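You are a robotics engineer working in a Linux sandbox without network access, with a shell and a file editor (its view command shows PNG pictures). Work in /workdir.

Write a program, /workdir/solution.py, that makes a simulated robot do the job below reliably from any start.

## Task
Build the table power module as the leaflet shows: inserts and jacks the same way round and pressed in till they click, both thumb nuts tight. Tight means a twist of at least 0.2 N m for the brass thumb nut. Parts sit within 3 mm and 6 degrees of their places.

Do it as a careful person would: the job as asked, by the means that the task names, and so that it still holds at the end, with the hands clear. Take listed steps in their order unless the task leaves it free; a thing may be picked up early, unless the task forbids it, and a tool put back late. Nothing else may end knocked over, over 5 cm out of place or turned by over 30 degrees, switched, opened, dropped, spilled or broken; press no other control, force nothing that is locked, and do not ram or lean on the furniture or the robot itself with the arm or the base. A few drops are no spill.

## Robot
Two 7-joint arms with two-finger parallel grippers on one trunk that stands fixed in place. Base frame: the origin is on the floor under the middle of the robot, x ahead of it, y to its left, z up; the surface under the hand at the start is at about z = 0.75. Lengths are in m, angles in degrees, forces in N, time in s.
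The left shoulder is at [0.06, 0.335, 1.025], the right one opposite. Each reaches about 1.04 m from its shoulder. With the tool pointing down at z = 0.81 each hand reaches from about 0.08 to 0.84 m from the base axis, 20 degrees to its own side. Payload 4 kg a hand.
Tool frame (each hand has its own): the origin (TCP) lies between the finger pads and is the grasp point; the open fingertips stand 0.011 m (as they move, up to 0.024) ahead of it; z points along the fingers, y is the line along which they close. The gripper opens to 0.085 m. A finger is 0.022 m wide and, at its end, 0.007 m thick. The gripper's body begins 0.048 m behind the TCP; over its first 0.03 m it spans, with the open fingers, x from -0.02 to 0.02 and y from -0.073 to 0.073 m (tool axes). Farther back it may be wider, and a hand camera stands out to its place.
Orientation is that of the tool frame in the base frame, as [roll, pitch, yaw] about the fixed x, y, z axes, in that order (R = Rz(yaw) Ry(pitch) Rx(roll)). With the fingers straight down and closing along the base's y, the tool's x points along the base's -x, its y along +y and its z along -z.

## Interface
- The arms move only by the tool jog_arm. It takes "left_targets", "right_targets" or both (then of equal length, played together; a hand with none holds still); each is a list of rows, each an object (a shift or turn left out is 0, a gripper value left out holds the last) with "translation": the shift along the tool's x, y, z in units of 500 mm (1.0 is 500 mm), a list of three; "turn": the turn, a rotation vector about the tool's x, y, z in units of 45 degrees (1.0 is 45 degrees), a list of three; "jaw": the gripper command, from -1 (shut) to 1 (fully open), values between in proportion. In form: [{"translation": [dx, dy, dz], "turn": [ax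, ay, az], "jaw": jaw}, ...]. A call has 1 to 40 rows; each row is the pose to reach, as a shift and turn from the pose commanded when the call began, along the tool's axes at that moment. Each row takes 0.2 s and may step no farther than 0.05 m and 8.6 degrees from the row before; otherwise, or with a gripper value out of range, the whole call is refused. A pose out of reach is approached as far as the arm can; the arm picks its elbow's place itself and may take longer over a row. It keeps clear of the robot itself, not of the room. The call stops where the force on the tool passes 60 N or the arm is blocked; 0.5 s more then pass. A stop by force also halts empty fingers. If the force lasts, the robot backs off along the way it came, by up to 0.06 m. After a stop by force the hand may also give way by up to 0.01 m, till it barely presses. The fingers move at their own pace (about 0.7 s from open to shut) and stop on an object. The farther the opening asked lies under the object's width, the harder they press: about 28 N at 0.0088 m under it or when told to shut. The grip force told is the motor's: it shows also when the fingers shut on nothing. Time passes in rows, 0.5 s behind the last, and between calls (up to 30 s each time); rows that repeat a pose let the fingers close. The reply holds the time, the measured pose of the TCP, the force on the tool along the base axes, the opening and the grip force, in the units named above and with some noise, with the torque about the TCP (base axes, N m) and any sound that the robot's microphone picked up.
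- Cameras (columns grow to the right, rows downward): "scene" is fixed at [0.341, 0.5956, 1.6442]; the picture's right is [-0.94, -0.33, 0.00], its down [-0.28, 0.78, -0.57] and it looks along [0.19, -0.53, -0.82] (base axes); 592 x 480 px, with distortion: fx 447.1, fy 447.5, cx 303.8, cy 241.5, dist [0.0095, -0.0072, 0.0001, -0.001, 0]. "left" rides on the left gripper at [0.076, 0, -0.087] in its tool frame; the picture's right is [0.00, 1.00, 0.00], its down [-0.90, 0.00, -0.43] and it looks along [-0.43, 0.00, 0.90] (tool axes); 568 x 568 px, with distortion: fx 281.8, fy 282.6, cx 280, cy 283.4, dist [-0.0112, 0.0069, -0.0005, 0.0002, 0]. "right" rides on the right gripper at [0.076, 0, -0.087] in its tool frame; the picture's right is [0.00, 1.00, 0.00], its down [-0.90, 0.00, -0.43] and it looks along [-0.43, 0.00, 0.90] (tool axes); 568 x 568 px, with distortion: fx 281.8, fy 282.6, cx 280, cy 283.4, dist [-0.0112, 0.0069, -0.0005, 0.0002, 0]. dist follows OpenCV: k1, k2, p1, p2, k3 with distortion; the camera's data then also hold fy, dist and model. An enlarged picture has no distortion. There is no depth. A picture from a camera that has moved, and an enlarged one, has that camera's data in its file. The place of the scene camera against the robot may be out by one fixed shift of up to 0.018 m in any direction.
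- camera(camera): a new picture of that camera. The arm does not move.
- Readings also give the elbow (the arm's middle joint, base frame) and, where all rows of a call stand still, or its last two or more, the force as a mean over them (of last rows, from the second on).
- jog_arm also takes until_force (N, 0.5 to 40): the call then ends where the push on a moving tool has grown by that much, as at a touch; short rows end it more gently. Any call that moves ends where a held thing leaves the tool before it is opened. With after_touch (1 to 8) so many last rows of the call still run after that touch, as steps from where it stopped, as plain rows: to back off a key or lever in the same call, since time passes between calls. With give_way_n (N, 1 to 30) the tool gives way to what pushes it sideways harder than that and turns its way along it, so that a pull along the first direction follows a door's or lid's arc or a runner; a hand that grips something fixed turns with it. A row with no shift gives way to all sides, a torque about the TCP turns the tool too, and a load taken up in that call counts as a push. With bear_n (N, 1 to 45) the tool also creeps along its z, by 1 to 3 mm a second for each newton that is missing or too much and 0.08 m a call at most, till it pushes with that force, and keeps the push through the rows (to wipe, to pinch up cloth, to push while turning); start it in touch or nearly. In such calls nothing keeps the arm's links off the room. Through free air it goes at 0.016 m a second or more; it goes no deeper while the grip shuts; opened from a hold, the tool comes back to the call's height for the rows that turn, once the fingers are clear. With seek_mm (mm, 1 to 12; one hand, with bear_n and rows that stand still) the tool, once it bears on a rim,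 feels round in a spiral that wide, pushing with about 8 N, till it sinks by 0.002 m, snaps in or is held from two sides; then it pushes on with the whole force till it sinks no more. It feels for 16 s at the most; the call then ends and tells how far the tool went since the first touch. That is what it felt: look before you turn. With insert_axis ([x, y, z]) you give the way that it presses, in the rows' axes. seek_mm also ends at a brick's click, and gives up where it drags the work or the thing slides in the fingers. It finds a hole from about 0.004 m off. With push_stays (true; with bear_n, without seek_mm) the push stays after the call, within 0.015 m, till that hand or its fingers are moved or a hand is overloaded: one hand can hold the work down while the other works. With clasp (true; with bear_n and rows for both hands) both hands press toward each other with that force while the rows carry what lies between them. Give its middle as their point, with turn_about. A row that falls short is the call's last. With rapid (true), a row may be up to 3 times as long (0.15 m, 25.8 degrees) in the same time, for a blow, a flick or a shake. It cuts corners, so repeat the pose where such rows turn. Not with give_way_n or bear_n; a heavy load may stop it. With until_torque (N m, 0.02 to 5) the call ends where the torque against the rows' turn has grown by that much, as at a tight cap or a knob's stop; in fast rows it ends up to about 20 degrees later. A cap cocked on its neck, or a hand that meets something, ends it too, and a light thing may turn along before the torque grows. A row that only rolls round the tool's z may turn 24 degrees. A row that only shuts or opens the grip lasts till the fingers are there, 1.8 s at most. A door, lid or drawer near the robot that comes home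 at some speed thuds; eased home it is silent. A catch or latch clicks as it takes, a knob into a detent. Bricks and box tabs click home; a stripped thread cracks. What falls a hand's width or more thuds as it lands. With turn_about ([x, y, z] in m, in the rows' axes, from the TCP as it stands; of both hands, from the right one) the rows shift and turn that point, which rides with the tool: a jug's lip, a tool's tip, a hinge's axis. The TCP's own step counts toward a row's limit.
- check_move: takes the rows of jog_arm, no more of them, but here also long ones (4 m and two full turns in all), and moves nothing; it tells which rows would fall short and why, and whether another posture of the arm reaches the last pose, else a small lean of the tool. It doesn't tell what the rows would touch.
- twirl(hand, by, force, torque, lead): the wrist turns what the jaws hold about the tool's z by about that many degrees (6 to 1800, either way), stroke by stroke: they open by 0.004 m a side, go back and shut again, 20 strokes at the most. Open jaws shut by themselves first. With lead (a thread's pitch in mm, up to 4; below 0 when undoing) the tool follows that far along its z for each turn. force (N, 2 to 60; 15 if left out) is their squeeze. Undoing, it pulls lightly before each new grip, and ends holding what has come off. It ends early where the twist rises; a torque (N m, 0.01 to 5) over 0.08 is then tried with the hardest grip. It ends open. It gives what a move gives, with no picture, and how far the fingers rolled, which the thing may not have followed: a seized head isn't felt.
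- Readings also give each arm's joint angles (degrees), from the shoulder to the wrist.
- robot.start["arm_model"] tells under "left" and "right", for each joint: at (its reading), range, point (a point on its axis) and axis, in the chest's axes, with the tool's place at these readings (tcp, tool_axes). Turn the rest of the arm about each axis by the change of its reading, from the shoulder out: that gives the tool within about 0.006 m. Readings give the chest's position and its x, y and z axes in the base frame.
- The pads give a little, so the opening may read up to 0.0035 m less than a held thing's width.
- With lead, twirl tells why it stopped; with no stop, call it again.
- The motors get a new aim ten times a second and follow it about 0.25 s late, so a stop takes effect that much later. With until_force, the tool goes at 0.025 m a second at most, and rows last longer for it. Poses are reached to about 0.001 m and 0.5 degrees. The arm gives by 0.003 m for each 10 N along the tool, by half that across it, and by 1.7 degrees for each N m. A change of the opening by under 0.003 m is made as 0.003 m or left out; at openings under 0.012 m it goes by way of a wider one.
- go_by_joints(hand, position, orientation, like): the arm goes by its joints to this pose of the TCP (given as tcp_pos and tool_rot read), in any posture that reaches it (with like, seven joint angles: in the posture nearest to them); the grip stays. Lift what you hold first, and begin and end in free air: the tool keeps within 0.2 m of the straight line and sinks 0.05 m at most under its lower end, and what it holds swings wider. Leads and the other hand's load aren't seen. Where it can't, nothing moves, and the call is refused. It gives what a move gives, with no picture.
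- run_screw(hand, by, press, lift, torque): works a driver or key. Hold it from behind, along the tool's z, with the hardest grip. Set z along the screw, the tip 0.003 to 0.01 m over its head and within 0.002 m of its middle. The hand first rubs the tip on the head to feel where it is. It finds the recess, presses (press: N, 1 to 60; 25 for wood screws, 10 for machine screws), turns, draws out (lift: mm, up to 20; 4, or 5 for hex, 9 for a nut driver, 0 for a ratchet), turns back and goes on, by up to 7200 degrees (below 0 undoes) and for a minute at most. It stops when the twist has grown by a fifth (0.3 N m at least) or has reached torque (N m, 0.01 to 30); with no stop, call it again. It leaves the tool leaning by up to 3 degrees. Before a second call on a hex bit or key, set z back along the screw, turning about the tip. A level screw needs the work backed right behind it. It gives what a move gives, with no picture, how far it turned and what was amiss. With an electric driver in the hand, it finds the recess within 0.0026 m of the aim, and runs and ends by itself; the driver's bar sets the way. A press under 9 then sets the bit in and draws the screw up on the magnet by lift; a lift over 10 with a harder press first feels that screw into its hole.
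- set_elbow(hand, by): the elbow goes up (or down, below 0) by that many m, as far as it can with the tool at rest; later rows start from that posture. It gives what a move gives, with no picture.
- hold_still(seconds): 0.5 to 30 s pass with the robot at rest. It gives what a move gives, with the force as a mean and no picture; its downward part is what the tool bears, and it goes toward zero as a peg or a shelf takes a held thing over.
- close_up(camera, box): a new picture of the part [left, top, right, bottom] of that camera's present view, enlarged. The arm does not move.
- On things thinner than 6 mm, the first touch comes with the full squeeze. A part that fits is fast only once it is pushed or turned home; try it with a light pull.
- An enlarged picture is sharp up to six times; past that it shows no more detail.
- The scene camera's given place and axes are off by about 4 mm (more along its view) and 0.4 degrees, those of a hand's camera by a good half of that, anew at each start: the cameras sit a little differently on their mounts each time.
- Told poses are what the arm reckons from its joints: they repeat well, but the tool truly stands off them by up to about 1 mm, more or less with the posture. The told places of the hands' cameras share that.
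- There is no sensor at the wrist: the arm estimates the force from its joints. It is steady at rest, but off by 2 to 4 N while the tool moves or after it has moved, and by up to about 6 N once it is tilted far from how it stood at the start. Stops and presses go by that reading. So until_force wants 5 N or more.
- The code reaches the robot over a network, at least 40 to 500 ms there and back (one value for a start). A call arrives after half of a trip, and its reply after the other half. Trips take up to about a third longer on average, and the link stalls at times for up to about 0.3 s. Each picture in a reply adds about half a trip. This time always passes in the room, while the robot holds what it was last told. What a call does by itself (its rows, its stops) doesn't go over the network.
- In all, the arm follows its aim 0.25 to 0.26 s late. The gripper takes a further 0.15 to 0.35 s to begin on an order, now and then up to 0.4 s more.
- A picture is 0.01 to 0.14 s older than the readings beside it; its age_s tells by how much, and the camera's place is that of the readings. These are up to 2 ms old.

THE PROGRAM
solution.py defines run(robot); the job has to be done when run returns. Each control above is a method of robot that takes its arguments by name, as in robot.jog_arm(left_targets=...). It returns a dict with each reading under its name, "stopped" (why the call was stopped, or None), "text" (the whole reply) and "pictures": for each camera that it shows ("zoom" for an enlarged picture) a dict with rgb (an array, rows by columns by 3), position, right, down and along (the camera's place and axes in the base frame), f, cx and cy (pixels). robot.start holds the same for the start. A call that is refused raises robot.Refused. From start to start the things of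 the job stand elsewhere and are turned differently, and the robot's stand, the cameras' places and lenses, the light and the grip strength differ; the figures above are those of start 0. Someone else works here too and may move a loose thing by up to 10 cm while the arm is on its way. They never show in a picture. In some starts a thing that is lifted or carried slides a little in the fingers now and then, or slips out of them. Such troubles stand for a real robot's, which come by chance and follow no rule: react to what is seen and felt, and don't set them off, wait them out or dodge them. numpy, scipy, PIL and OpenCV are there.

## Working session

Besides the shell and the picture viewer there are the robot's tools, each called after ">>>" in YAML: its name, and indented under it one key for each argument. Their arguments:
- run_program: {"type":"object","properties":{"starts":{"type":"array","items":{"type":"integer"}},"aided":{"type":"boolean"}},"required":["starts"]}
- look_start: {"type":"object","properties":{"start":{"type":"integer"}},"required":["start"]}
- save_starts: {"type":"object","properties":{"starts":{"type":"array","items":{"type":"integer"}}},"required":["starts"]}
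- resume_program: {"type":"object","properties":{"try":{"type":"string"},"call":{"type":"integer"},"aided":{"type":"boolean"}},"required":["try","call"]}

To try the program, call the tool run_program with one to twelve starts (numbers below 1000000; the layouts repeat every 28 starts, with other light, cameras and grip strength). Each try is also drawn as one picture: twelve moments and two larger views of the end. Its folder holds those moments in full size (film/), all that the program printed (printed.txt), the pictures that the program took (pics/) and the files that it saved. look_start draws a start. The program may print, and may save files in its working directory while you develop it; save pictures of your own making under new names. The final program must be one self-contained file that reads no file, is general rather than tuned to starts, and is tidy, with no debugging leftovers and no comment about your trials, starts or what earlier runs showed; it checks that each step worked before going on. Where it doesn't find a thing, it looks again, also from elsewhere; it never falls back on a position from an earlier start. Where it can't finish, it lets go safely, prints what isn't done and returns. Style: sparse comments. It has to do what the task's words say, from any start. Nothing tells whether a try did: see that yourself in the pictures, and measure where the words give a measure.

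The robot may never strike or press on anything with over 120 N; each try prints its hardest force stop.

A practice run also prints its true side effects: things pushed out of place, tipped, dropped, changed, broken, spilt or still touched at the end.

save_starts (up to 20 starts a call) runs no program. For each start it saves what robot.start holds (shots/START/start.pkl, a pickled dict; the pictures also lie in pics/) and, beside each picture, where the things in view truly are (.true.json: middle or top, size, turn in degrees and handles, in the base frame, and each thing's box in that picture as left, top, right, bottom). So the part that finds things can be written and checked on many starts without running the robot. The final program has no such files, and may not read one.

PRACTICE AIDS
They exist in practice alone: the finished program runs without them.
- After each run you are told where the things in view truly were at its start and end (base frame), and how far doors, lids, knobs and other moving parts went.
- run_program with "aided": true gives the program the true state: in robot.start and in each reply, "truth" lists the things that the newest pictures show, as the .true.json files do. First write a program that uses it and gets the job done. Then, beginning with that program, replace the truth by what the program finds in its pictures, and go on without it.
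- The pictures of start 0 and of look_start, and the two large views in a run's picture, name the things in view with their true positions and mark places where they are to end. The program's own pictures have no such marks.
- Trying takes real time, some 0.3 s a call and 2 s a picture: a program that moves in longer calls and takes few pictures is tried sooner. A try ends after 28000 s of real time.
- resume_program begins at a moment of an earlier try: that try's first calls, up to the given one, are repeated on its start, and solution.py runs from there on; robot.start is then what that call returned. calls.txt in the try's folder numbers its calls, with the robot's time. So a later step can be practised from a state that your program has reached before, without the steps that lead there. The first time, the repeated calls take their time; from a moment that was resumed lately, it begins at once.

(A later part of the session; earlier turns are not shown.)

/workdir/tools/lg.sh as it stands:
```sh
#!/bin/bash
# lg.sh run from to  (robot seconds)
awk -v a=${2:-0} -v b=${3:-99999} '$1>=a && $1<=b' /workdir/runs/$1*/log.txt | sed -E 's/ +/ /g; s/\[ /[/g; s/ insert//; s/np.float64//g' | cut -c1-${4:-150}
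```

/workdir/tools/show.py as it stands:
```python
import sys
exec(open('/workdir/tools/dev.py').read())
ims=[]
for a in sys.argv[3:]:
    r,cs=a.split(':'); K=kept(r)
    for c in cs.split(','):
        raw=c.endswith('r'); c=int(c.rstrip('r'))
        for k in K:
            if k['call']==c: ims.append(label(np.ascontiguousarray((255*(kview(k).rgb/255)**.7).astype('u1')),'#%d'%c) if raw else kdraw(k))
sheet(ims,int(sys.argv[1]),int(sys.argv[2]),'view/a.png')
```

>>> run_program:
  starts: [232,236,237,238,239,240,241,242]

```text
start 232: the program ran to its end; ended at 769 s after 412 calls; force stops 0; side effects: none; picture: runs/021_start232/film.png
truly, at the start (base frame, m): face frame middle [0.492, 0.1, 0.764], turned -90.0 degrees; switch insert middle [0.715, -0.075, 0.777], turned -30.0 degrees; socket insert middle [0.708, 0.295, 0.777], turned -74.0 degrees; socket insert middle [0.511, 0.495, 0.777], turned -2.0 degrees; socket insert middle [0.707, 0.16, 0.777], turned 95.0 degrees; charger insert middle [0.651, 0.459, 0.777], turned 166.0 degrees; data insert middle [0.446, -0.184, 0.777], turned -40.0 degrees; yellow data jack middle [0.432, -0.012, 0.762], turned 174.0 degrees; green data jack middle [0.436, 0.041, 0.763], turned 180.0 degrees; brass thumb nut middle [0.483, 0.378, 0.765], turned 8.0 degrees; brass thumb nut middle [0.47, -0.27, 0.765], turned -98.0 degrees; power module channel middle [0.607, 0.109, 0.791], turned -90.0 degrees; green work board middle [0.597, 0.1, 0.754], turned -90.0 degrees
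truly, at the end (base frame, m): face frame middle [0.606, 0.1, 0.802], turned -90.0 degrees; switch insert middle [0.607, 0.22, 0.789], turned -90.0 degrees; socket insert middle [0.607, 0.172, 0.789], turned -90.0 degrees; socket insert middle [0.607, 0.124, 0.789], turned -90.0 degrees; socket insert middle [0.607, 0.076, 0.789], turned -90.0 degrees; data insert middle [0.607, -0.02, 0.789], turned -90.0 degrees; yellow data jack middle [0.607, -0.009, 0.806], turned -89.0 degrees; green data jack middle [0.607, -0.03, 0.806], turned -90.0 degrees; brass thumb nut middle [0.607, 0.264, 0.815], turned -22.0 degrees; brass thumb nut middle [0.607, -0.064, 0.815], turned -99.0 degrees; wireless charging pad middle [0.61, -0.525, 0.755], turned -90.0 degrees; mobile phone middle [0.6, -0.665, 0.754], turned -6.0 degrees
The module is built.

start 236: the program ran to its end; ended at 1026 s after 424 calls; force stops 0; side effects: none; picture: runs/021_start236/film.png
truly, at the start (base frame, m): face frame middle [0.542, 0.1, 0.764], turned -90.0 degrees; switch insert middle [0.592, -0.313, 0.775], turned -27.0 degrees; socket insert middle [0.647, 0.34, 0.777], turned -10.0 degrees; socket insert middle [0.525, 0.475, 0.777], turned -91.0 degrees; socket insert middle [0.592, 0.412, 0.777], turned -26.0 degrees; charger insert middle [0.503, 0.397, 0.777], turned 99.0 degrees; data insert middle [0.542, -0.143, 0.777], turned -108.0 degrees; yellow data jack middle [0.52, -0.268, 0.765], turned 116.0 degrees; green data jack middle [0.671, -0.135, 0.765], turned -88.0 degrees; brass thumb nut middle [0.782, 0.192, 0.765], turned 0.0 degrees; brass thumb nut middle [0.717, -0.294, 0.765], turned -46.0 degrees; power module channel middle [0.657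, 0.109, 0.791], turned -90.0 degrees; green work board middle [0.647, 0.1, 0.754], turned -90.0 degrees
truly, at the end (base frame, m): face frame middle [0.652, 0.101, 0.802], turned -90.0 degrees; switch insert middle [0.653, 0.22, 0.789], turned -90.0 degrees; socket insert middle [0.652, 0.124, 0.789], turned -90.0 degrees; socket insert middle [0.653, 0.172, 0.789], turned -89.0 degrees; socket insert middle [0.652, 0.076, 0.789], turned -90.0 degrees; charger insert middle [0.652, 0.028, 0.789], turned -91.0 degrees; data insert middle [0.652, -0.02, 0.789], turned -90.0 degrees; yellow data jack middle [0.652, -0.009, 0.806], turned -90.0 degrees; green data jack middle [0.652, -0.03, 0.806], turned -90.0 degrees; brass thumb nut middle [0.653, 0.264, 0.815], turned 5.0 degrees; brass thumb nut middle [0.652, -0.064, 0.815], turned -38.0 degrees; wireless charging pad middle [0.66, -0.525, 0.755], turned -90.0 degrees; mobile phone middle [0.65, -0.665, 0.754], turned -6.0 degrees
The module is built.

start 237: the program ran to its end; ended at 1013 s after 436 calls; force stops 0; side effects: none; picture: runs/021_start237/film.png
truly, at the start (base frame, m): face frame middle [0.492, -0.05, 0.764], turned -90.0 degrees; switch insert middle [0.457, -0.381, 0.777], turned 59.0 degrees; socket insert middle [0.708, 0.282, 0.777], turned 32.0 degrees; socket insert middle [0.444, 0.301, 0.777], turned 112.0 degrees; socket insert middle [0.479, 0.206, 0.777], turned -173.0 degrees; charger insert middle [0.563, 0.267, 0.777], turned 76.0 degrees; data insert middle [0.697, -0.135, 0.777], turned 89.0 degrees; yellow data jack middle [0.461, -0.258, 0.765], turned -42.0 degrees; green data jack middle [0.542, -0.275, 0.765], turned 1.0 degrees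; brass thumb nut middle [0.698, 0.032, 0.765], turned 38.0 degrees; brass thumb nut middle [0.737, -0.295, 0.765], turned 178.0 degrees; power module channel middle [0.607, -0.041, 0.791], turned -90.0 degrees; green work board middle [0.597, -0.05, 0.754], turned -90.0 degrees
truly, at the end (base frame, m): face frame middle [0.608, -0.051, 0.802], turned -90.0 degrees; switch insert middle [0.608, 0.07, 0.789], turned -90.0 degrees; socket insert middle [0.608, -0.026, 0.789], turned -90.0 degrees; socket insert middle [0.608, -0.074, 0.789], turned -90.0 degrees; socket insert middle [0.608, 0.022, 0.789], turned -90.0 degrees; data insert middle [0.608, -0.17, 0.789], turned -90.0 degrees; yellow data jack middle [0.608, -0.159, 0.806], turned -90.0 degrees; green data jack middle [0.608, -0.18, 0.806], turned -90.0 degrees; brass thumb nut middle [0.608, 0.114, 0.815], turned 14.0 degrees; brass thumb nut middle [0.608, -0.214, 0.815], turned -179.0 degrees
Trying again: the left arm was stopped: stopped in row 7 (left hand): the held thing left the tool; the commanded pose is now the measured one
While freeing the left hand: the charger insert slipped out
Trying again: the thumb nut was missed
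The module is built.

start 238: the program ran to its end; ended at 942 s after 440 calls; force stops 0; side effects: none; picture: runs/021_start238/film.png
truly, at the start (base frame, m): face frame middle [0.542, 0.0, 0.764], turned -90.0 degrees; switch insert middle [0.606, -0.32, 0.777], turned -29.0 degrees; socket insert middle [0.493, 0.241, 0.777], turned -92.0 degrees; socket insert middle [0.765, 0.354, 0.777], turned -36.0 degrees; socket insert middle [0.615, 0.269, 0.777], turned 148.0 degrees; charger insert middle [0.532, 0.36, 0.777], turned -44.0 degrees; data insert middle [0.696, -0.243, 0.777], turned 79.0 degrees; yellow data jack middle [0.746, 0.014, 0.765], turned 66.0 degrees; green data jack middle [0.676, -0.419, 0.758], turned -90.0 degrees; brass thumb nut middle [0.622, 0.414, 0.763], turned 174.0 degrees; brass thumb nut middle [0.78, -0.145, 0.765], turned 58.0 degrees; power module channel middle [0.657, 0.009, 0.791], turned -90.0 degrees; green work board middle [0.647, 0.0, 0.754], turned -90.0 degrees
truly, at the end (base frame, m): face frame middle [0.657, 0.0, 0.802], turned -90.0 degrees; switch insert middle [0.658, 0.12, 0.789], turned -90.0 degrees; socket insert middle [0.658, 0.072, 0.789], turned -90.0 degrees; socket insert middle [0.658, -0.024, 0.789], turned -90.0 degrees; socket insert middle [0.658, 0.024, 0.789], turned -90.0 degrees; charger insert middle [0.658, -0.072, 0.789], turned -90.0 degrees; data insert middle [0.658, -0.12, 0.789], turned -90.0 degrees; yellow data jack middle [0.658, -0.109, 0.806], turned -90.0 degrees; green data jack middle [0.658, -0.13, 0.806], turned -90.0 degrees; brass thumb nut middle [0.658, -0.164, 0.815], turned -147.0 degrees; brass thumb nut middle [0.657, 0.164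, 0.815], turned 64.0 degrees; wireless charging pad middle [0.66, -0.625, 0.755], turned -90.0 degrees; mobile phone middle [0.65, -0.765, 0.754], turned -6.0 degrees
The module is built.

start 239: the program ran to its end; ended at 830 s after 400 calls; force stops 0; side effects: none; picture: runs/021_start239/film.png
truly, at the start (base frame, m): face frame middle [0.438, 0.032, 0.764], turned -108.0 degrees; switch insert middle [0.562, -0.363, 0.775], turned -17.0 degrees; socket insert middle [0.717, 0.181, 0.777], turned 1.0 degrees; socket insert middle [0.457, 0.299, 0.777], turned -43.0 degrees; charger insert middle [0.504, 0.442, 0.777], turned -79.0 degrees; data insert middle [0.715, -0.294, 0.777], turned -2.0 degrees; yellow data jack middle [0.685, -0.191, 0.765], turned 21.0 degrees; green data jack middle [0.608, -0.154, 0.765], turned 179.0 degrees; brass thumb nut middle [0.721, 0.238, 0.765], turned -156.0 degrees; brass thumb nut middle [0.446, -0.202, 0.765], turned 35.0 degrees; power module channel middle [0.607, 0.059, 0.791], turned -90.0 degrees; green work board middle [0.597, 0.05, 0.754], turned -90.0 degrees
truly, at the end (base frame, m): face frame middle [0.602, 0.047, 0.802], turned -92.0 degrees; switch insert middle [0.605, 0.167, 0.789], turned -92.0 degrees; socket insert middle [0.604, 0.119, 0.789], turned -92.0 degrees; socket insert middle [0.602, 0.071, 0.789], turned -92.0 degrees; socket insert middle [0.601, 0.023, 0.789], turned -92.0 degrees; charger insert middle [0.599, -0.025, 0.789], turned -91.0 degrees; data insert middle [0.598, -0.073, 0.789], turned -92.0 degrees; yellow data jack middle [0.598, -0.062, 0.806], turned -92.0 degrees; green data jack middle [0.597, -0.083, 0.806], turned -91.0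 degrees; brass thumb nut middle [0.606, 0.211, 0.815], turned 172.0 degrees; brass thumb nut middle [0.596, -0.117, 0.815], turned 33.0 degrees; wireless charging pad middle [0.61, -0.575, 0.755], turned -90.0 degrees; mobile phone middle [0.6, -0.715, 0.754], turned -6.0 degrees
Trying again: the switch insert was missed
The module is built.

start 240: the program ran to its end; ended at 922 s after 431 calls; force stops 0; side effects: none; picture: runs/021_start240/film.png
truly, at the start (base frame, m): face frame middle [0.542, 0.05, 0.764], turned -90.0 degrees; switch insert middle [0.652, -0.326, 0.777], turned 130.0 degrees; socket insert middle [0.533, 0.332, 0.777], turned 156.0 degrees; socket insert middle [0.751, 0.133, 0.777], turned -157.0 degrees; socket insert middle [0.517, 0.415, 0.777], turned 176.0 degrees; charger insert middle [0.737, 0.381, 0.777], turned 35.0 degrees; data insert middle [0.608, -0.179, 0.777], turned 114.0 degrees; yellow data jack middle [0.784, -0.012, 0.765], turned 39.0 degrees; green data jack middle [0.585, -0.371, 0.758], turned -94.0 degrees; brass thumb nut middle [0.668, 0.408, 0.765], turned 163.0 degrees; brass thumb nut middle [0.739, -0.055, 0.765], turned -25.0 degrees; power module channel middle [0.657, 0.059, 0.791], turned -90.0 degrees; green work board middle [0.647, 0.05, 0.754], turned -90.0 degrees
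truly, at the end (base frame, m): face frame middle [0.659, 0.05, 0.802], turned -90.0 degrees; switch insert middle [0.659, 0.17, 0.789], turned -90.0 degrees; socket insert middle [0.658, 0.122, 0.789], turned -90.0 degrees; socket insert middle [0.658, 0.026, 0.789], turned -90.0 degrees; socket insert middle [0.658, 0.074, 0.789], turned -90.0 degrees; charger insert middle [0.658, -0.022, 0.789], turned -90.0 degrees; data insert middle [0.657, -0.07, 0.789], turned -90.0 degrees; yellow data jack middle [0.658, -0.059, 0.806], turned -90.0 degrees; green data jack middle [0.657, -0.08, 0.806], turned -91.0 degrees; brass thumb nut middle [0.659, 0.214, 0.815], turned 137.0 degrees; brass thumb nut middle [0.657, -0.114, 0.815], turned -50.0 degrees
Trying again: the left arm was stopped: stopped in row 5 (left hand): the held thing left the tool; the commanded pose is now the measured one
While freeing the left hand: the switch insert slipped out
Trying again: the right arm was stopped: stopped in row 12 (right hand): the held thing left the tool; the commanded pose is now the measured one
While freeing the right hand: the green jack slipped out
The module is built.

start 241: the program ran to its end; ended at 780 s after 391 calls; force stops 0; side effects: none; picture: runs/021_start241/film.png
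truly, at the start (base frame, m): face frame middle [0.435, 0.05, 0.763], turned -117.0 degrees; switch insert middle [0.718, -0.043, 0.777], turned 69.0 degrees; socket insert middle [0.706, 0.348, 0.777], turned -11.0 degrees; socket insert middle [0.659, 0.478, 0.777], turned 79.0 degrees; socket insert middle [0.715, 0.222, 0.777], turned 2.0 degrees; charger insert middle [0.733, 0.444, 0.777], turned 149.0 degrees; data insert middle [0.529, -0.177, 0.777], turned 179.0 degrees; yellow data jack middle [0.732, 0.04, 0.765], turned -153.0 degrees; green data jack middle [0.722, -0.27, 0.765], turned -126.0 degrees; brass thumb nut middle [0.601, 0.44, 0.765], turned 94.0 degrees; brass thumb nut middle [0.736, -0.21, 0.765], turned -48.0 degrees; power module channel middle [0.607, 0.109, 0.791], turned -90.0 degrees; green work board middle [0.597, 0.1, 0.754], turned -90.0 degrees
truly, at the end (base frame, m): face frame middle [0.608, 0.1, 0.802], turned -90.0 degrees; switch insert middle [0.608, 0.221, 0.789], turned -90.0 degrees; socket insert middle [0.608, 0.173, 0.789], turned -90.0 degrees; socket insert middle [0.608, 0.077, 0.789], turned -90.0 degrees; socket insert middle [0.608, 0.125, 0.789], turned -90.0 degrees; charger insert middle [0.608, 0.029, 0.789], turned -90.0 degrees; data insert middle [0.608, -0.019, 0.789], turned -90.0 degrees; yellow data jack middle [0.608, -0.009, 0.806], turned -90.0 degrees; green data jack middle [0.608, -0.03, 0.806], turned -91.0 degrees; brass thumb nut middle [0.608, 0.265, 0.815], turned 65.0 degrees; brass thumb nut middle [0.608, -0.063, 0.815], turned -46.0 degrees; wireless charging pad middle [0.61, -0.525, 0.755], turned -90.0 degrees; mobile phone middle [0.6, -0.665, 0.754], turned -6.0 degrees
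The module is built.

start 242: the program ran to its end; ended at 1257 s after 568 calls; force stops 0; side effects: none; picture: runs/021_start242/film.png
truly, at the start (base frame, m): face frame middle [0.492, 0.05, 0.764], turned -90.0 degrees; switch insert middle [0.699, -0.066, 0.777], turned 158.0 degrees; socket insert middle [0.509, 0.319, 0.777], turned 3.0 degrees; socket insert middle [0.664, 0.298, 0.777], turned -37.0 degrees; socket insert middle [0.644, 0.39, 0.777], turned 173.0 degrees; charger insert middle [0.715, 0.382, 0.777], turned 136.0 degrees; data insert middle [0.705, 0.011, 0.777], turned 70.0 degrees; yellow data jack middle [0.513, -0.283, 0.765], turned -39.0 degrees; brass thumb nut middle [0.726, 0.457, 0.761], turned -32.0 degrees; brass thumb nut middle [0.525, -0.217, 0.765], turned 35.0 degrees; power module channel middle [0.607, 0.059, 0.791], turned -90.0 degrees; green work board middle [0.597, 0.05, 0.754], turned -90.0 degrees
truly, at the end (base frame, m): face frame middle [0.492, 0.05, 0.764], turned -90.0 degrees; socket insert middle [0.608, 0.122, 0.789], turned -90.0 degrees; socket insert middle [0.608, 0.074, 0.789], turned -90.0 degrees; socket insert middle [0.608, 0.026, 0.789], turned -90.0 degrees; charger insert middle [0.608, -0.022, 0.789], turned -90.0 degrees; data insert middle [0.608, -0.07, 0.789], turned -90.0 degrees; yellow data jack middle [0.608, -0.06, 0.806], turned -91.0 degrees; green data jack middle [0.383, -0.001, 0.764], turned 60.0 degrees; brass thumb nut middle [0.726, 0.457, 0.761], turned -32.0 degrees; brass thumb nut middle [0.525, -0.217, 0.765], turned 35.0 degrees; wireless charging pad middle [0.61, -0.575, 0.755], turned -90.0 degrees; mobile phone middle [0.6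, -0.715, 0.754], turned -6.0 degrees
Trying again: no way was found to take the green jack
Trying again: no way was found to take the green jack
Trying again: no way was found to take the green jack
Trying again: no way was found to take the green jack
Trying again: no way was found to take the green jack
Trying again: no way was found to take the green jack
Trying again: no way was found to take the green jack
Trying again: no way was found to take the green jack
Stopped: the green jack could not be fitted
Not done: green jack, face frame, thumb nut, thumb nut
```

```bash
cd /workdir; grep -n "DONE yellow" runs/021_start242/log.txt; tools/lg.sh 021_start242 | awk '/DONE yellow/{f=1} f' | head -60; for s in 232 236 237 238 239 240 241 242; do echo == $s; grep -E "twists|pop|TROUBLE|sought|END" runs/021_start$s/log.txt | grep -v "no way" | sed -E 's/ +/ /g' | cut -c1-110; done
```

```text
96: 385 #178 DONE yellow jack
 385 #178 DONE yellow jack
 397 #183 examine green jack [716.64 -310.69 765.3 ] tilt 90 body 0.98 mark 0.00 ev 49 1.0
 397 #183 is green jack [49, 49, 49]
 397 #183 plan green jack left [382.79 0. 764. ] tilts 55 35 cost 16.9 0.013 [57. 86. 0. 20. 58. 47. -81.]
 407 #186 grip 0.0166 0.0166 [1.87 -0. -1.18] 40.0
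 418 #190 put [383.23 -0.1 764.14] [0.44 -0.1 0.14] [0.7 -0.8 -1.2]
 424 #195 examine green jack [382.33 -1.24 764. ] tilt 180 body 0.97 mark 0.00 ev 34 0.9449
 424 #195 is green jack [34, 34, 14]
 434 #199 examine green jack [382.33 -0.54 764. ] tilt 180 body 1.00 mark 0.00 ev 40 1.0
 434 #199 is green jack [40, 40, 0]
 447 #204 examine green jack [382.27 -1.2 764. ] tilt 180 body 1.00 mark 0.00 ev 40 1.0
 447 #204 is green jack [40, 40, -20]
 458 #209 examine green jack [382.51 -0.7 764. ] tilt 180 body 1.00 mark 0.00 ev 40 1.0
 458 #209 is green jack [40, 40, -25]
 468 #214 examine green jack [381.96 -1.46 764. ] tilt 180 body 1.00 mark 0.00 ev 40 1.0
 468 #214 is green jack [40, 40, -25]
 480 #219 examine green jack [382.46 -0.56 764. ] tilt 180 body 1.00 mark 0.00 ev 40 1.0
 480 #219 is green jack [40, 40, -25]
 491 #224 examine green jack [382.41 -1.45 764. ] tilt 180 body 1.00 mark 0.00 ev 40 1.0
 491 #224 is green jack [40, 40, -25]
 503 #229 examine green jack [382.49 -0.3 764. ] tilt 180 body 1.00 mark 0.00 ev 40 1.0
 503 #229 is green jack [40, 40, -25]
 514 #234 examine green jack [382.44 -1.04 764. ] tilt 180 body 1.00 mark 0.00 ev 40 1.0
 514 #234 is green jack [40, 40, -25]
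 514 #234 TROUBLE no way was found to take the green jack
 528 #241 examine green jack [382.2 -0.54 764. ] tilt 180 body 1.00 mark 0.00 ev 40 1.0
 528 #241 is green jack [40, 40, -25]
 539 #246 examine green jack [382.27 -1.23 764. ] tilt 180 body 1.00 mark 0.00 ev 40 1.0
 539 #246 is green jack [40, 40, -25]
 550 #251 examine green jack [382.46 -0.97 764. ] tilt 180 body 0.99 mark 0.00 ev 40 1.0
 550 #251 is green jack [40, 40, -25]
 561 #256 examine green jack [382.19 -1.26 764. ] tilt 180 body 1.00 mark 0.00 ev 40 1.0
 561 #256 is green jack [40, 40, -25]
 572 #261 examine green jack [382.53 -0.24 764. ] tilt 180 body 1.00 mark 0.00 ev 40 1.0
 572 #261 is green jack [40, 40, -25]
 584 #266 examine green jack [382.13 -1.31 764. ] tilt 180 body 1.00 mark 0.00 ev 40 1.0
 584 #266 is green jack [40, 40, -25]
 595 #271 examine green jack [382.61 -0.51 764. ] tilt 180 body 0.99 mark 0.00 ev 40 1.0
 595 #271 is green jack [40, 40, -25]
 606 #276 examine green jack [382.22 -1.2 764. ] tilt 180 body 1.00 mark 0.00 ev 40 1.0
 606 #276 is green jack [40, 40, -25]
 617 #281 examine green jack [382.3 -0.61 764. ] tilt 180 body 0.99 mark 0.00 ev 40 1.0
 617 #281 is green jack [40, 40, -25]
 617 #281 TROUBLE no way was found to take the green jack
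 630 #288 examine green jack [382.45 -1.25 764. ] tilt 180 body 1.00 mark 0.00 ev 40 1.0
 630 #288 is green jack [40, 40, -25]
 642 #293 examine green jack [382.4 -0.7 764. ] tilt 180 body 1.00 mark 0.00 ev 40 1.0
 642 #293 is green jack [40, 40, -25]
 653 #298 examine green jack [382.16 -1.28 764. ] tilt 180 body 1.00 mark 0.00 ev 40 1.0
 653 #298 is green jack [40, 40, -25]
 664 #303 examine green jack [382.53 -0.22 764. ] tilt 180 body 0.99 mark 0.00 ev 40 1.0
 664 #303 is green jack [40, 40, -25]
 676 #308 examine green jack [382.12 -1.48 764. ] tilt 180 body 1.00 mark 0.00 ev 40 1.0
 676 #308 is green jack [40, 40, -25]
 687 #313 examine green jack [382.71 -0.36 764. ] tilt 180 body 1.00 mark 0.00 ev 40 1.0
 687 #313 is green jack [40, 40, -25]
 699 #318 examine green jack [382.3 -1.01 764. ] tilt 180 body 1.00 mark 0.00 ev 40 1.0
 699 #318 is green jack [40, 40, -25]
 710 #322 > set_elbow ['left hand out of reach, approached as far as the arm can: row 1']
 712 #324 examine green jack [382.5 -0.66 764. ] tilt 180 body 1.00 mark 0.00 ev 40 1.0
== 232
 410 #235 sought [-0.4 -0.52 0.84] [-0.2 -1.5 0.6]
 571 #311 twists [0.15 0.16 0.18 0.11 0.14 0.06 0.07 0.11] 0.21
 586 #322 twists [0.1 0.19 0.18 0.11 0.04 0.16 0.08 0.25] 0.22
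 601 #333 twists [0.48 0.55 0.3 0.38 0.25 0.18 0.23 0.34] 0.07
 744 #393 twists [ 0.08 0.07 0.06 0.18 -0.05 0.18 0.17 0.27] 0.02
 758 #404 twists [0.31 0.24 0.23 0.17 0.23 0.43 0.53 0.27] 0.08
 769 #412 END cpu 70
== 236
 249 #95 sought [-5.63 1.04 0.39] [2.6 1.2 6.5]
 293 #114 sought [0.05 0.45 1.48] [ 1.7 0.3 -0.1]
 778 #321 twists [-0.03 0.02 0.08 -0.05 -0.1 -0.09 -0.13 -0.17] -0.16
 797 #332 twists [ 0.02 0.06 0.14 0.06 0. 0.03 -0.03 -0.01] -0.1
 816 #343 twists [ 0.23 0.24 0.23 0.2 0.04 0.03 0.02 -0.06] -0.11
 988 #404 twists [0.09 0.09 0.14 0.11 0.18 0.06 0.17 0.28] 0.18
1007 #415 twists [0.31 0.22 0.23 0.21 0.2 0.27 0.25 0.09] -0.1
1026 #424 END cpu 92
== 237
 280 #125 TROUBLE the left arm was stopped: stopped in row 7 (left hand): the held thing left the tool; the co
 596 #270 sought [-3.62 4.58 20.28] [0.1 0.7 1.7]
 648 #295 TROUBLE the thumb nut was missed
 809 #354 twists [ 0.02 0.03 0.21 0.39 0.31 0.13 -0.05 0.07] -0.04
 981 #417 twists [ 0.1 0.07 0.08 -0.04 -0.07 -0.12 -0.08 0.28] -0.08
 999 #428 twists [ 0.13 0.09 0.12 0.01 -0.07 -0.06 0.03 0.19] -0.12
1013 #436 END cpu 96
== 238
 165 #81 sought [-0.11 0.3 1.68] [0. 0.9 3.3]
 528 #263 sought [-1.23 0.26 1.29] [ 0.3 -1.9 3. ]
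 715 #341 twists [ 0.39 0.5 0.34 0.21 0.06 -0.07 0.07 0.24] -0.15
 909 #416 twists [ 0.02 -0.17 -0.01 -0.09 0.11 0.01 -0.15 0.02] -0.08
 924 #427 twists [0.33 0.08 0.2 0.18 0.09 0.06 0.16 0.14] -0.08
 942 #440 END cpu 92
== 239
 88 #46 TROUBLE the switch insert was missed
 251 #133 sought [-8.4 -2.34 0.61] [4.5 5. 7.6]
 504 #265 sought [-1.52 -1.45 -0.38] [1.7 1. 0.5]
 661 #329 twists [0.12 0.04 0.23 0.38 0.29 0.29 0.16 0.18] -0.01
 818 #392 twists [0.26 0.36 0.35 0.28 0.34 0.34 0.05 0.18] 0.11
 830 #400 END cpu 85
== 240
 117 #58 TROUBLE the left arm was stopped: stopped in row 5 (left hand): the held thing left the tool; the com
 463 #242 TROUBLE the right arm was stopped: stopped in row 12 (right hand): the held thing left the tool; the
 731 #358 twists [0.23 0.16 0.13 0.22 0.28 0.49 0.44 0.32] 0.13
 902 #422 twists [0.21 0.24 0.24 0.19 0.21 0.11 0.14 0.49] -0.03
 922 #431 END cpu 89
== 241
 609 #320 twists [0.23 0.38 0.42 0.25 0.22 0.22 0.18 0.2 ] 0.07
 766 #382 twists [ 0.31 0.48 0.28 0.2 0.05 -0.04 0.01 0.33] -0.09
 780 #391 END cpu 67
== 242
 271 #124 sought [0.14 0.6 1.34] [-1.2 0.2 1. ]
1257 #568 END cpu 155
```

```bash
cd /workdir && grep -n "green jack" runs/021_start242/log.txt | head -5 | cut -c1-150; python3 tools/show.py 2 500 021_start242:183,183r,195,199
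```

```text
15:  82 #38 examine green jack [ 715.76 -309.35  765.3 ] tilt 90 body 0.84 mark 0.00 ev 41 1.0
16:  82 #38   is green jack [41, 41, 41]
97: 397 #183 examine green jack [ 716.64 -310.69  765.3 ] tilt 90 body 0.98 mark 0.00 ev 49 1.0
98: 397 #183   is green jack [49, 49, 49]
99: 397 #183 plan green jack left [382.79   0.   764.  ] tilts 55 35 cost 16.9 0.013 [ 57.  86.   0.  20.  58.  47. -81.]
```

View /workdir/view/a.png

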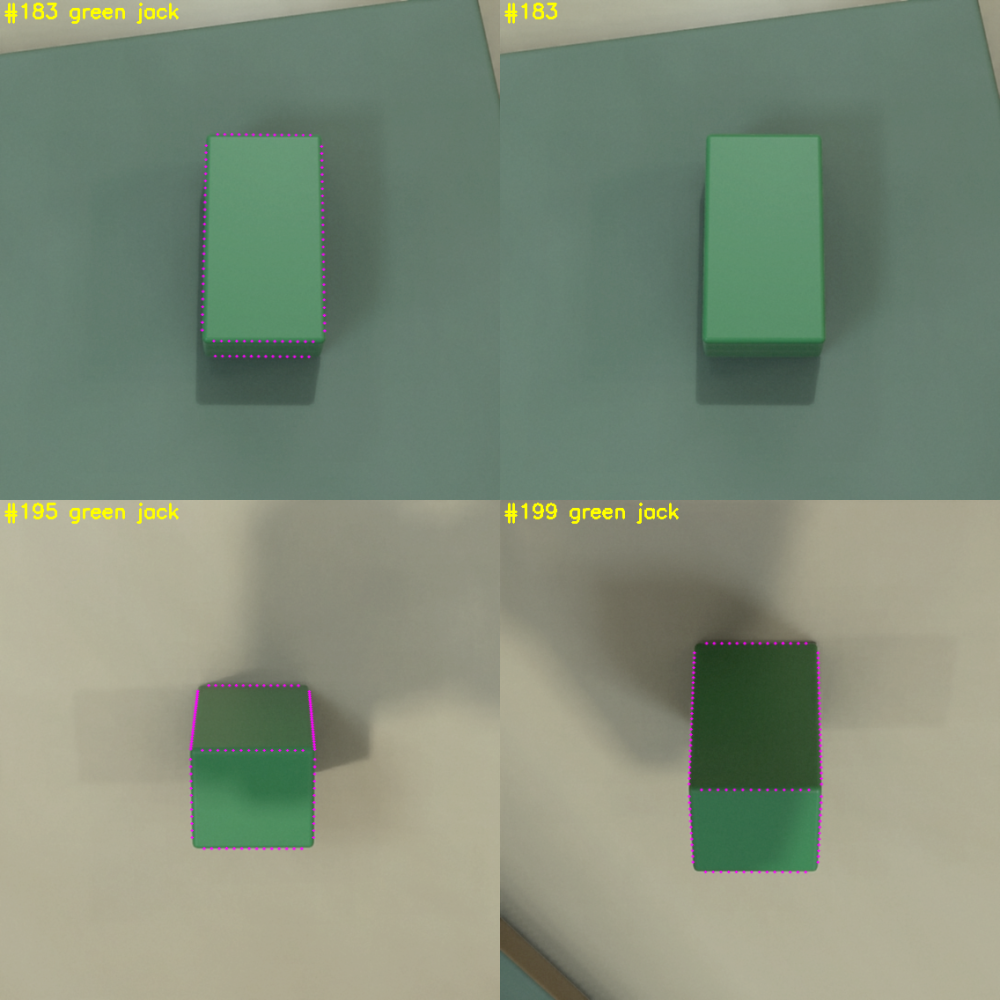

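```bash
cd /workdir && cat src/c_shapes.py
```

```text
# ---------------------------------------------------------------- shapes
# Every part has the channel's axes when it is in place: x away from the labelled side, y towards the gland, z up.

BODY, MARK = 0, 1


class Shape:
    """Edge points to match with pictures, and boxes for what a thing hides and blocks. Sizes are given in mm."""

    def __init__(self, name, colour, size, spacing):
        self.name, self.colour, self.half, self.spacing = name, colour, np.array(size) * MM / 2, spacing
        self.rows, self.rods, self.boxes = [], [], Boxes()

    def edge(self, point, along, face, other, bevel=0, crease=1, sign=0, group=BODY):
        self.rows.append([*(np.array(point) * MM), *along, *face, *other, bevel * MM, crease, sign, group])

    def spread(self, length):
        count = max(1, round(length / self.spacing))
        return ((np.arange(count) + 0.5) / count - 0.5) * length

    def block(self, centre, size, yaw=0):
        self.boxes += block(centre, size, yaw)
        return self

    def cuboid(self, radius):
        axes, inner = np.eye(3), self.half / MM - radius
        for i, a, b in itertools.product(range(3), (-1, 1), (-1, 1)):
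            face, other = a * axes[(i + 1) % 3], b * axes[(i + 2) % 3]
            for s in self.spread(2 * inner[i] - 1):
                self.edge((face + other) * inner + s * axes[i], axes[i], face, other, radius, 0.4)
        return self.block((0, 0, 0), 2 * self.half / MM)

    def outline(self, centre, size, corner=0.0, wall=0, face=1, **look):
        """A level rounded rectangle; wall is 1 on a body, -1 on a hole, 0 on a print; sign 1 is lighter outside."""
        inner = np.array([size[0] / 2 - corner, size[1] / 2 - corner, 0])
        points = []
        for quarter in range(4):
            axes = turn(Z, 90 * quarter)[:3, :3]
            out, along = axes[:, 0], axes[:, 1]
            length = 2 * inner @ np.abs(along)
            if length > 0.9:
                points += [(out * (inner + corner) + s * along, out) for s in self.spread(length - 0.4)]
            if corner:
                for angle in self.spread(corner * np.pi / 2) / corner + np.pi / 4:
                    slant = np.cos(angle) * out + np.sin(angle) * along
                    points.append(((out + along) * inner + corner * slant, slant))
        for point, out in points:
            self.edge(point + centre, np.cross(face * Z, out), face * Z, wall * out if wall else face * Z, **look)
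        return self

    def circle(self, centre, radius, **look):
        return self.outline(centre, (2 * radius, 2 * radius), radius, **look)

    def mark(self, x, y, size, sign, corner=0.0):
        return self.outline((x, y, self.half[2] / MM), size, corner, sign=sign, group=MARK)

    def rod(self, x, y, radius, low, high):
        """An upright cylinder, of which the two flanks show."""
        self.rods += [(x * MM, y * MM, ((low + high) / 2 + s) * MM, side * radius * MM)
                      for s in self.spread(high - low) for side in (-1, 1)]
        for yaw in (0, 45, 90, 135):
            self.block((x, y, (low + high) / 2), (1.94 * radius, 0.8 * radius, high - low), yaw)
        return self

    def done(self):
        self.rows, self.rods = np.array(self.rows), np.reshape(self.rods, (-1, 4))
        self.points, self.along, self.face, self.other = (self.rows[:, i:i + 3] for i in (0, 3, 6, 9))
        self.bevel, self.crease, self.sign, self.group = self.rows[:, 12:].T
        self.skin = self.points + self.bevel[:, None] * (self.face + self.other)
        return self

    def joined(self, other, offset):
        """This shape with another one added at that offset."""
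        both = copy.copy(self)
        both.rows = np.vstack([self.rows, other.rows + np.pad(offset, (0, 13))])
        both.rods = np.vstack([self.rods, other.rods + np.pad(offset, (0, 1))])
        both.boxes = self.boxes + other.boxes.moved(pose(offset))
        return both.done()

    def edges(self, T, eye):
        """Edge points seen from the eye: place, sideways direction, polarity, group and weight."""
        eye = apply(inverse(T), eye)
        sight = unit(eye - self.points)
        facing, beside = dot(self.face, sight), dot(self.other, sight)
        across = unit(np.cross(self.along, sight))
        middle = unit(self.face + self.other)
        rim = np.minimum(facing, beside) < 0.05
        outward = across * np.sign(dot(across, middle))[:, None]
        points = self.points + self.bevel[:, None] * np.where(rim[:, None], outward, middle)
        weight = (np.maximum(facing, beside) > np.where(self.group == MARK, 0.3, 0.05)) \
            * np.where(rim, 1.0, self.crease) * np.linalg.norm(np.cross(self.along, sight), axis=1) ** 2
        sign, group = self.sign, self.group
        if len(self.rods):
            flank = np.cross(Z, unit(eye - self.rods[:, :3]))
            points = np.vstack([points, self.rods[:, :3] + self.rods[:, 3:] * unit(flank)])
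            across = np.vstack([across, unit(flank)])
            weight = np.concatenate([weight, dot(flank, flank)])
            sign, group = (np.concatenate([v, np.zeros(len(flank))]) for v in (sign, group))
        keep = weight > 0.05
        if len(self.boxes.poses) > 1:
            keep[keep] = ~self.boxes.grown(-0.5 * MM).hide(points[keep], eye)
        return apply(T, points[keep]), across[keep] @ T[:3, :3].T, sign[keep], group[keep], weight[keep]


def insert_shape(name, colour):
    return Shape(f'{name} insert', colour, (45, 45, 38), 1.6).cuboid(0.8)


def jack_shape(colour):
    jack = Shape(f'{colour} jack', colour, (16.6, 14.6, 28), 1.0).cuboid(0.6)
    port = np.array([(5.95, 5.8), (-1.9, 5.8), (-1.9, 2.9), (-5.3, 2.9)])
    port = np.vstack([port, port[::-1] * (1, -1)])
    for a, b in zip(port, np.roll(port, -1, 0)):
        along = unit(b - a)
        for s in jack.spread(np.linalg.norm(b - a) - 0.4):
            jack.edge((*((a + b) / 2 + s * along), 14), (*along, 0), Z, Z, sign=1, group=MARK)
    return jack.done()


def nut_shape():
    nut = Shape('thumb nut', 'yellow', (26, 26, 15), 1.2).rod(0, 0, 12.9, -1.2, 6.7).rod(0, 0, 8, -7.5, -2)
    nut.circle((0, 0, 7.5), 12.05).circle((0, 0, -7.5), 8, wall=1, face=-1)
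    nut.circle((0, 0, 6.5), 12.8, wall=1, crease=0).circle((0, 0, -1.2), 12.6, wall=1, face=-1)
    nut.circle((0, 0, 7.5), 3.3, sign=1, group=MARK).circle((0, 0, -7.5), 3.3, face=-1, sign=1, group=MARK)
    return nut.done()


def frame_shape():
    frame = Shape('face frame', 'grey', (58, 364, 12), 3.0)
    frame.outline((0, 0, 6), (58.2, 364.2), 8.5).outline((0, 0, 6), (46.2, 286.6))
    frame.outline((0, 0, -6), (58.2, 364.2), 8.5, wall=1, face=-1, crease=0)
    for side in (-1, 1):
        frame.block((26.07 * side, 0, 0), (5.85, 350, 12)).block((0, 162.6 * side, 0), (55, 38.7, 12))
        frame.circle((0, STUD * side, 6), 3.4, sign=1, group=MARK)
    return frame.done()


def channel_shape():
    """The origin is in the middle of the channel's top."""
    channel = Shape('channel', 'grey', (96, 364, 76), 3.0)
    channel.outline((0, 0, 0), (58, 364), 5, wall=1).outline((0, 0, -32), (96, 364), wall=1)
    channel.block((0, 0, -35), (96, 364, 6)).block(GLAND, (22, 18, 22))
    for y in BAYS:
        channel.outline((0, y, 0), (45.5, 45.5), wall=-1).block((0, y - 24, -13), (46, 2.5, 26))
        for offset in (-12, 0, 12):
            channel.outline((0, y + offset, -25.8), (16, 4), group=MARK)
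    channel.spacing = 1.5
    for side in (-1, 1):
        channel.block((25.87 * side, 0, -18), (6.25, 356, 36)).block((0, 162.3 * side, -18), (56, 39.2, 36))
        channel.rod(0, STUD * side, 3, 0, 27).circle((0, STUD * side, 28), 2)
    return channel.done()


BAYS, STUD, GLAND = [(2.5 - i) * 48 for i in range(6)], 164, (0, 191, -19)
SWITCH = insert_shape('switch', 'red').mark(0, 0, (34.4, 22), 1, 3).mark(0, 0, (31.8, 19.3), -1, 2) \
    .mark(8.7, 0, (8.3, 1.5), -1).mark(-8.5, 0, (8.2, 8.2), -1, 4.1).mark(-8.5, 0, (6, 6), 1, 3).done()
SOCKET = insert_shape('socket', 'grey').mark(0, 0, (36.4, 36.4), -1, 18.2).mark(4.6, 6.4, (8.7, 2.6), 1) \
    .mark(4.6, -6.5, (7.8, 2.6), 1).mark(-7.8, 0, (5.6, 5.6), 1, 2.8).done()
CHARGER = insert_shape('charger', 'blue').mark(8.3, 0, (7.3, 15.6), -1).mark(8.3, 0, (5.5, 13.8), 1) \
    .mark(-8.1, 0, (4.8, 11), -1, 2.4).mark(-8.1, 0, (3.4, 9.6), 1, 1.7).done()
DATA = insert_shape('data', 'grey').mark(0, 10.5, (17.2, 15.2), 1).mark(0, -10.5, (17.2, 15.2), 1) \
    .mark(-15.5, 10.5, (6, 12), 0).mark(-15.5, -10.5, (6, 12), 0).done()
INSERTS, JACKS = (SWITCH, SOCKET, CHARGER, DATA), (jack_shape('yellow'), jack_shape('green'))
NUT, FRAME, CHANNEL = nut_shape(), frame_shape(), channel_shape()
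BOARD = Shape('board', 'grey', (310, 800, 8), 6.0).block((0, 0, 0), (310, 800, 8)) \
    .outline((0, 0, 4), (310, 800), wall=1).done()

# The leaflet's steps: each part and where its middle ends, from the channel's origin.
STEPS = [(shape, pose((0, y * MM, z * MM))) for shape, y, z in (
    *zip((SWITCH, SOCKET, SOCKET, SOCKET, CHARGER, DATA), BAYS, [-7] * 6),
    (JACKS[0], BAYS[5] + 10.5, 10), (JACKS[1], BAYS[5] - 10.5, 10),
    (FRAME, 0, 6), (NUT, STUD, 19.5), (NUT, -STUD, 19.5))]


def finger_boxes(opening):
    """The fingers and their links, in the tool frame."""
    tip, side, boxes = tip_ahead(opening) / MM, opening / MM / 2, Boxes()
    for s in (-1, 1):
        boxes += block((0, s * (side + 3.5), tip - 7), (22, 7, 14)) + block((0, s * (side + 5.5), tip - 26), (22, 11, 24))
        boxes += block((0, s * (side + 13), tip - 49), (27, 28, 22)) + block((0, s * (side / 2 + 30), -63), (40, 44, 30))
    return boxes


PALM = block((0, 0, -95), (76, 100, 54)) + block((0, 0, -235), (90, 90, 230))
CAMERA = block((0, 0, -10), (48, 48, 30)).moved(pose((0.076, 0, -0.087)) @ turn(Y, -25.5))
```

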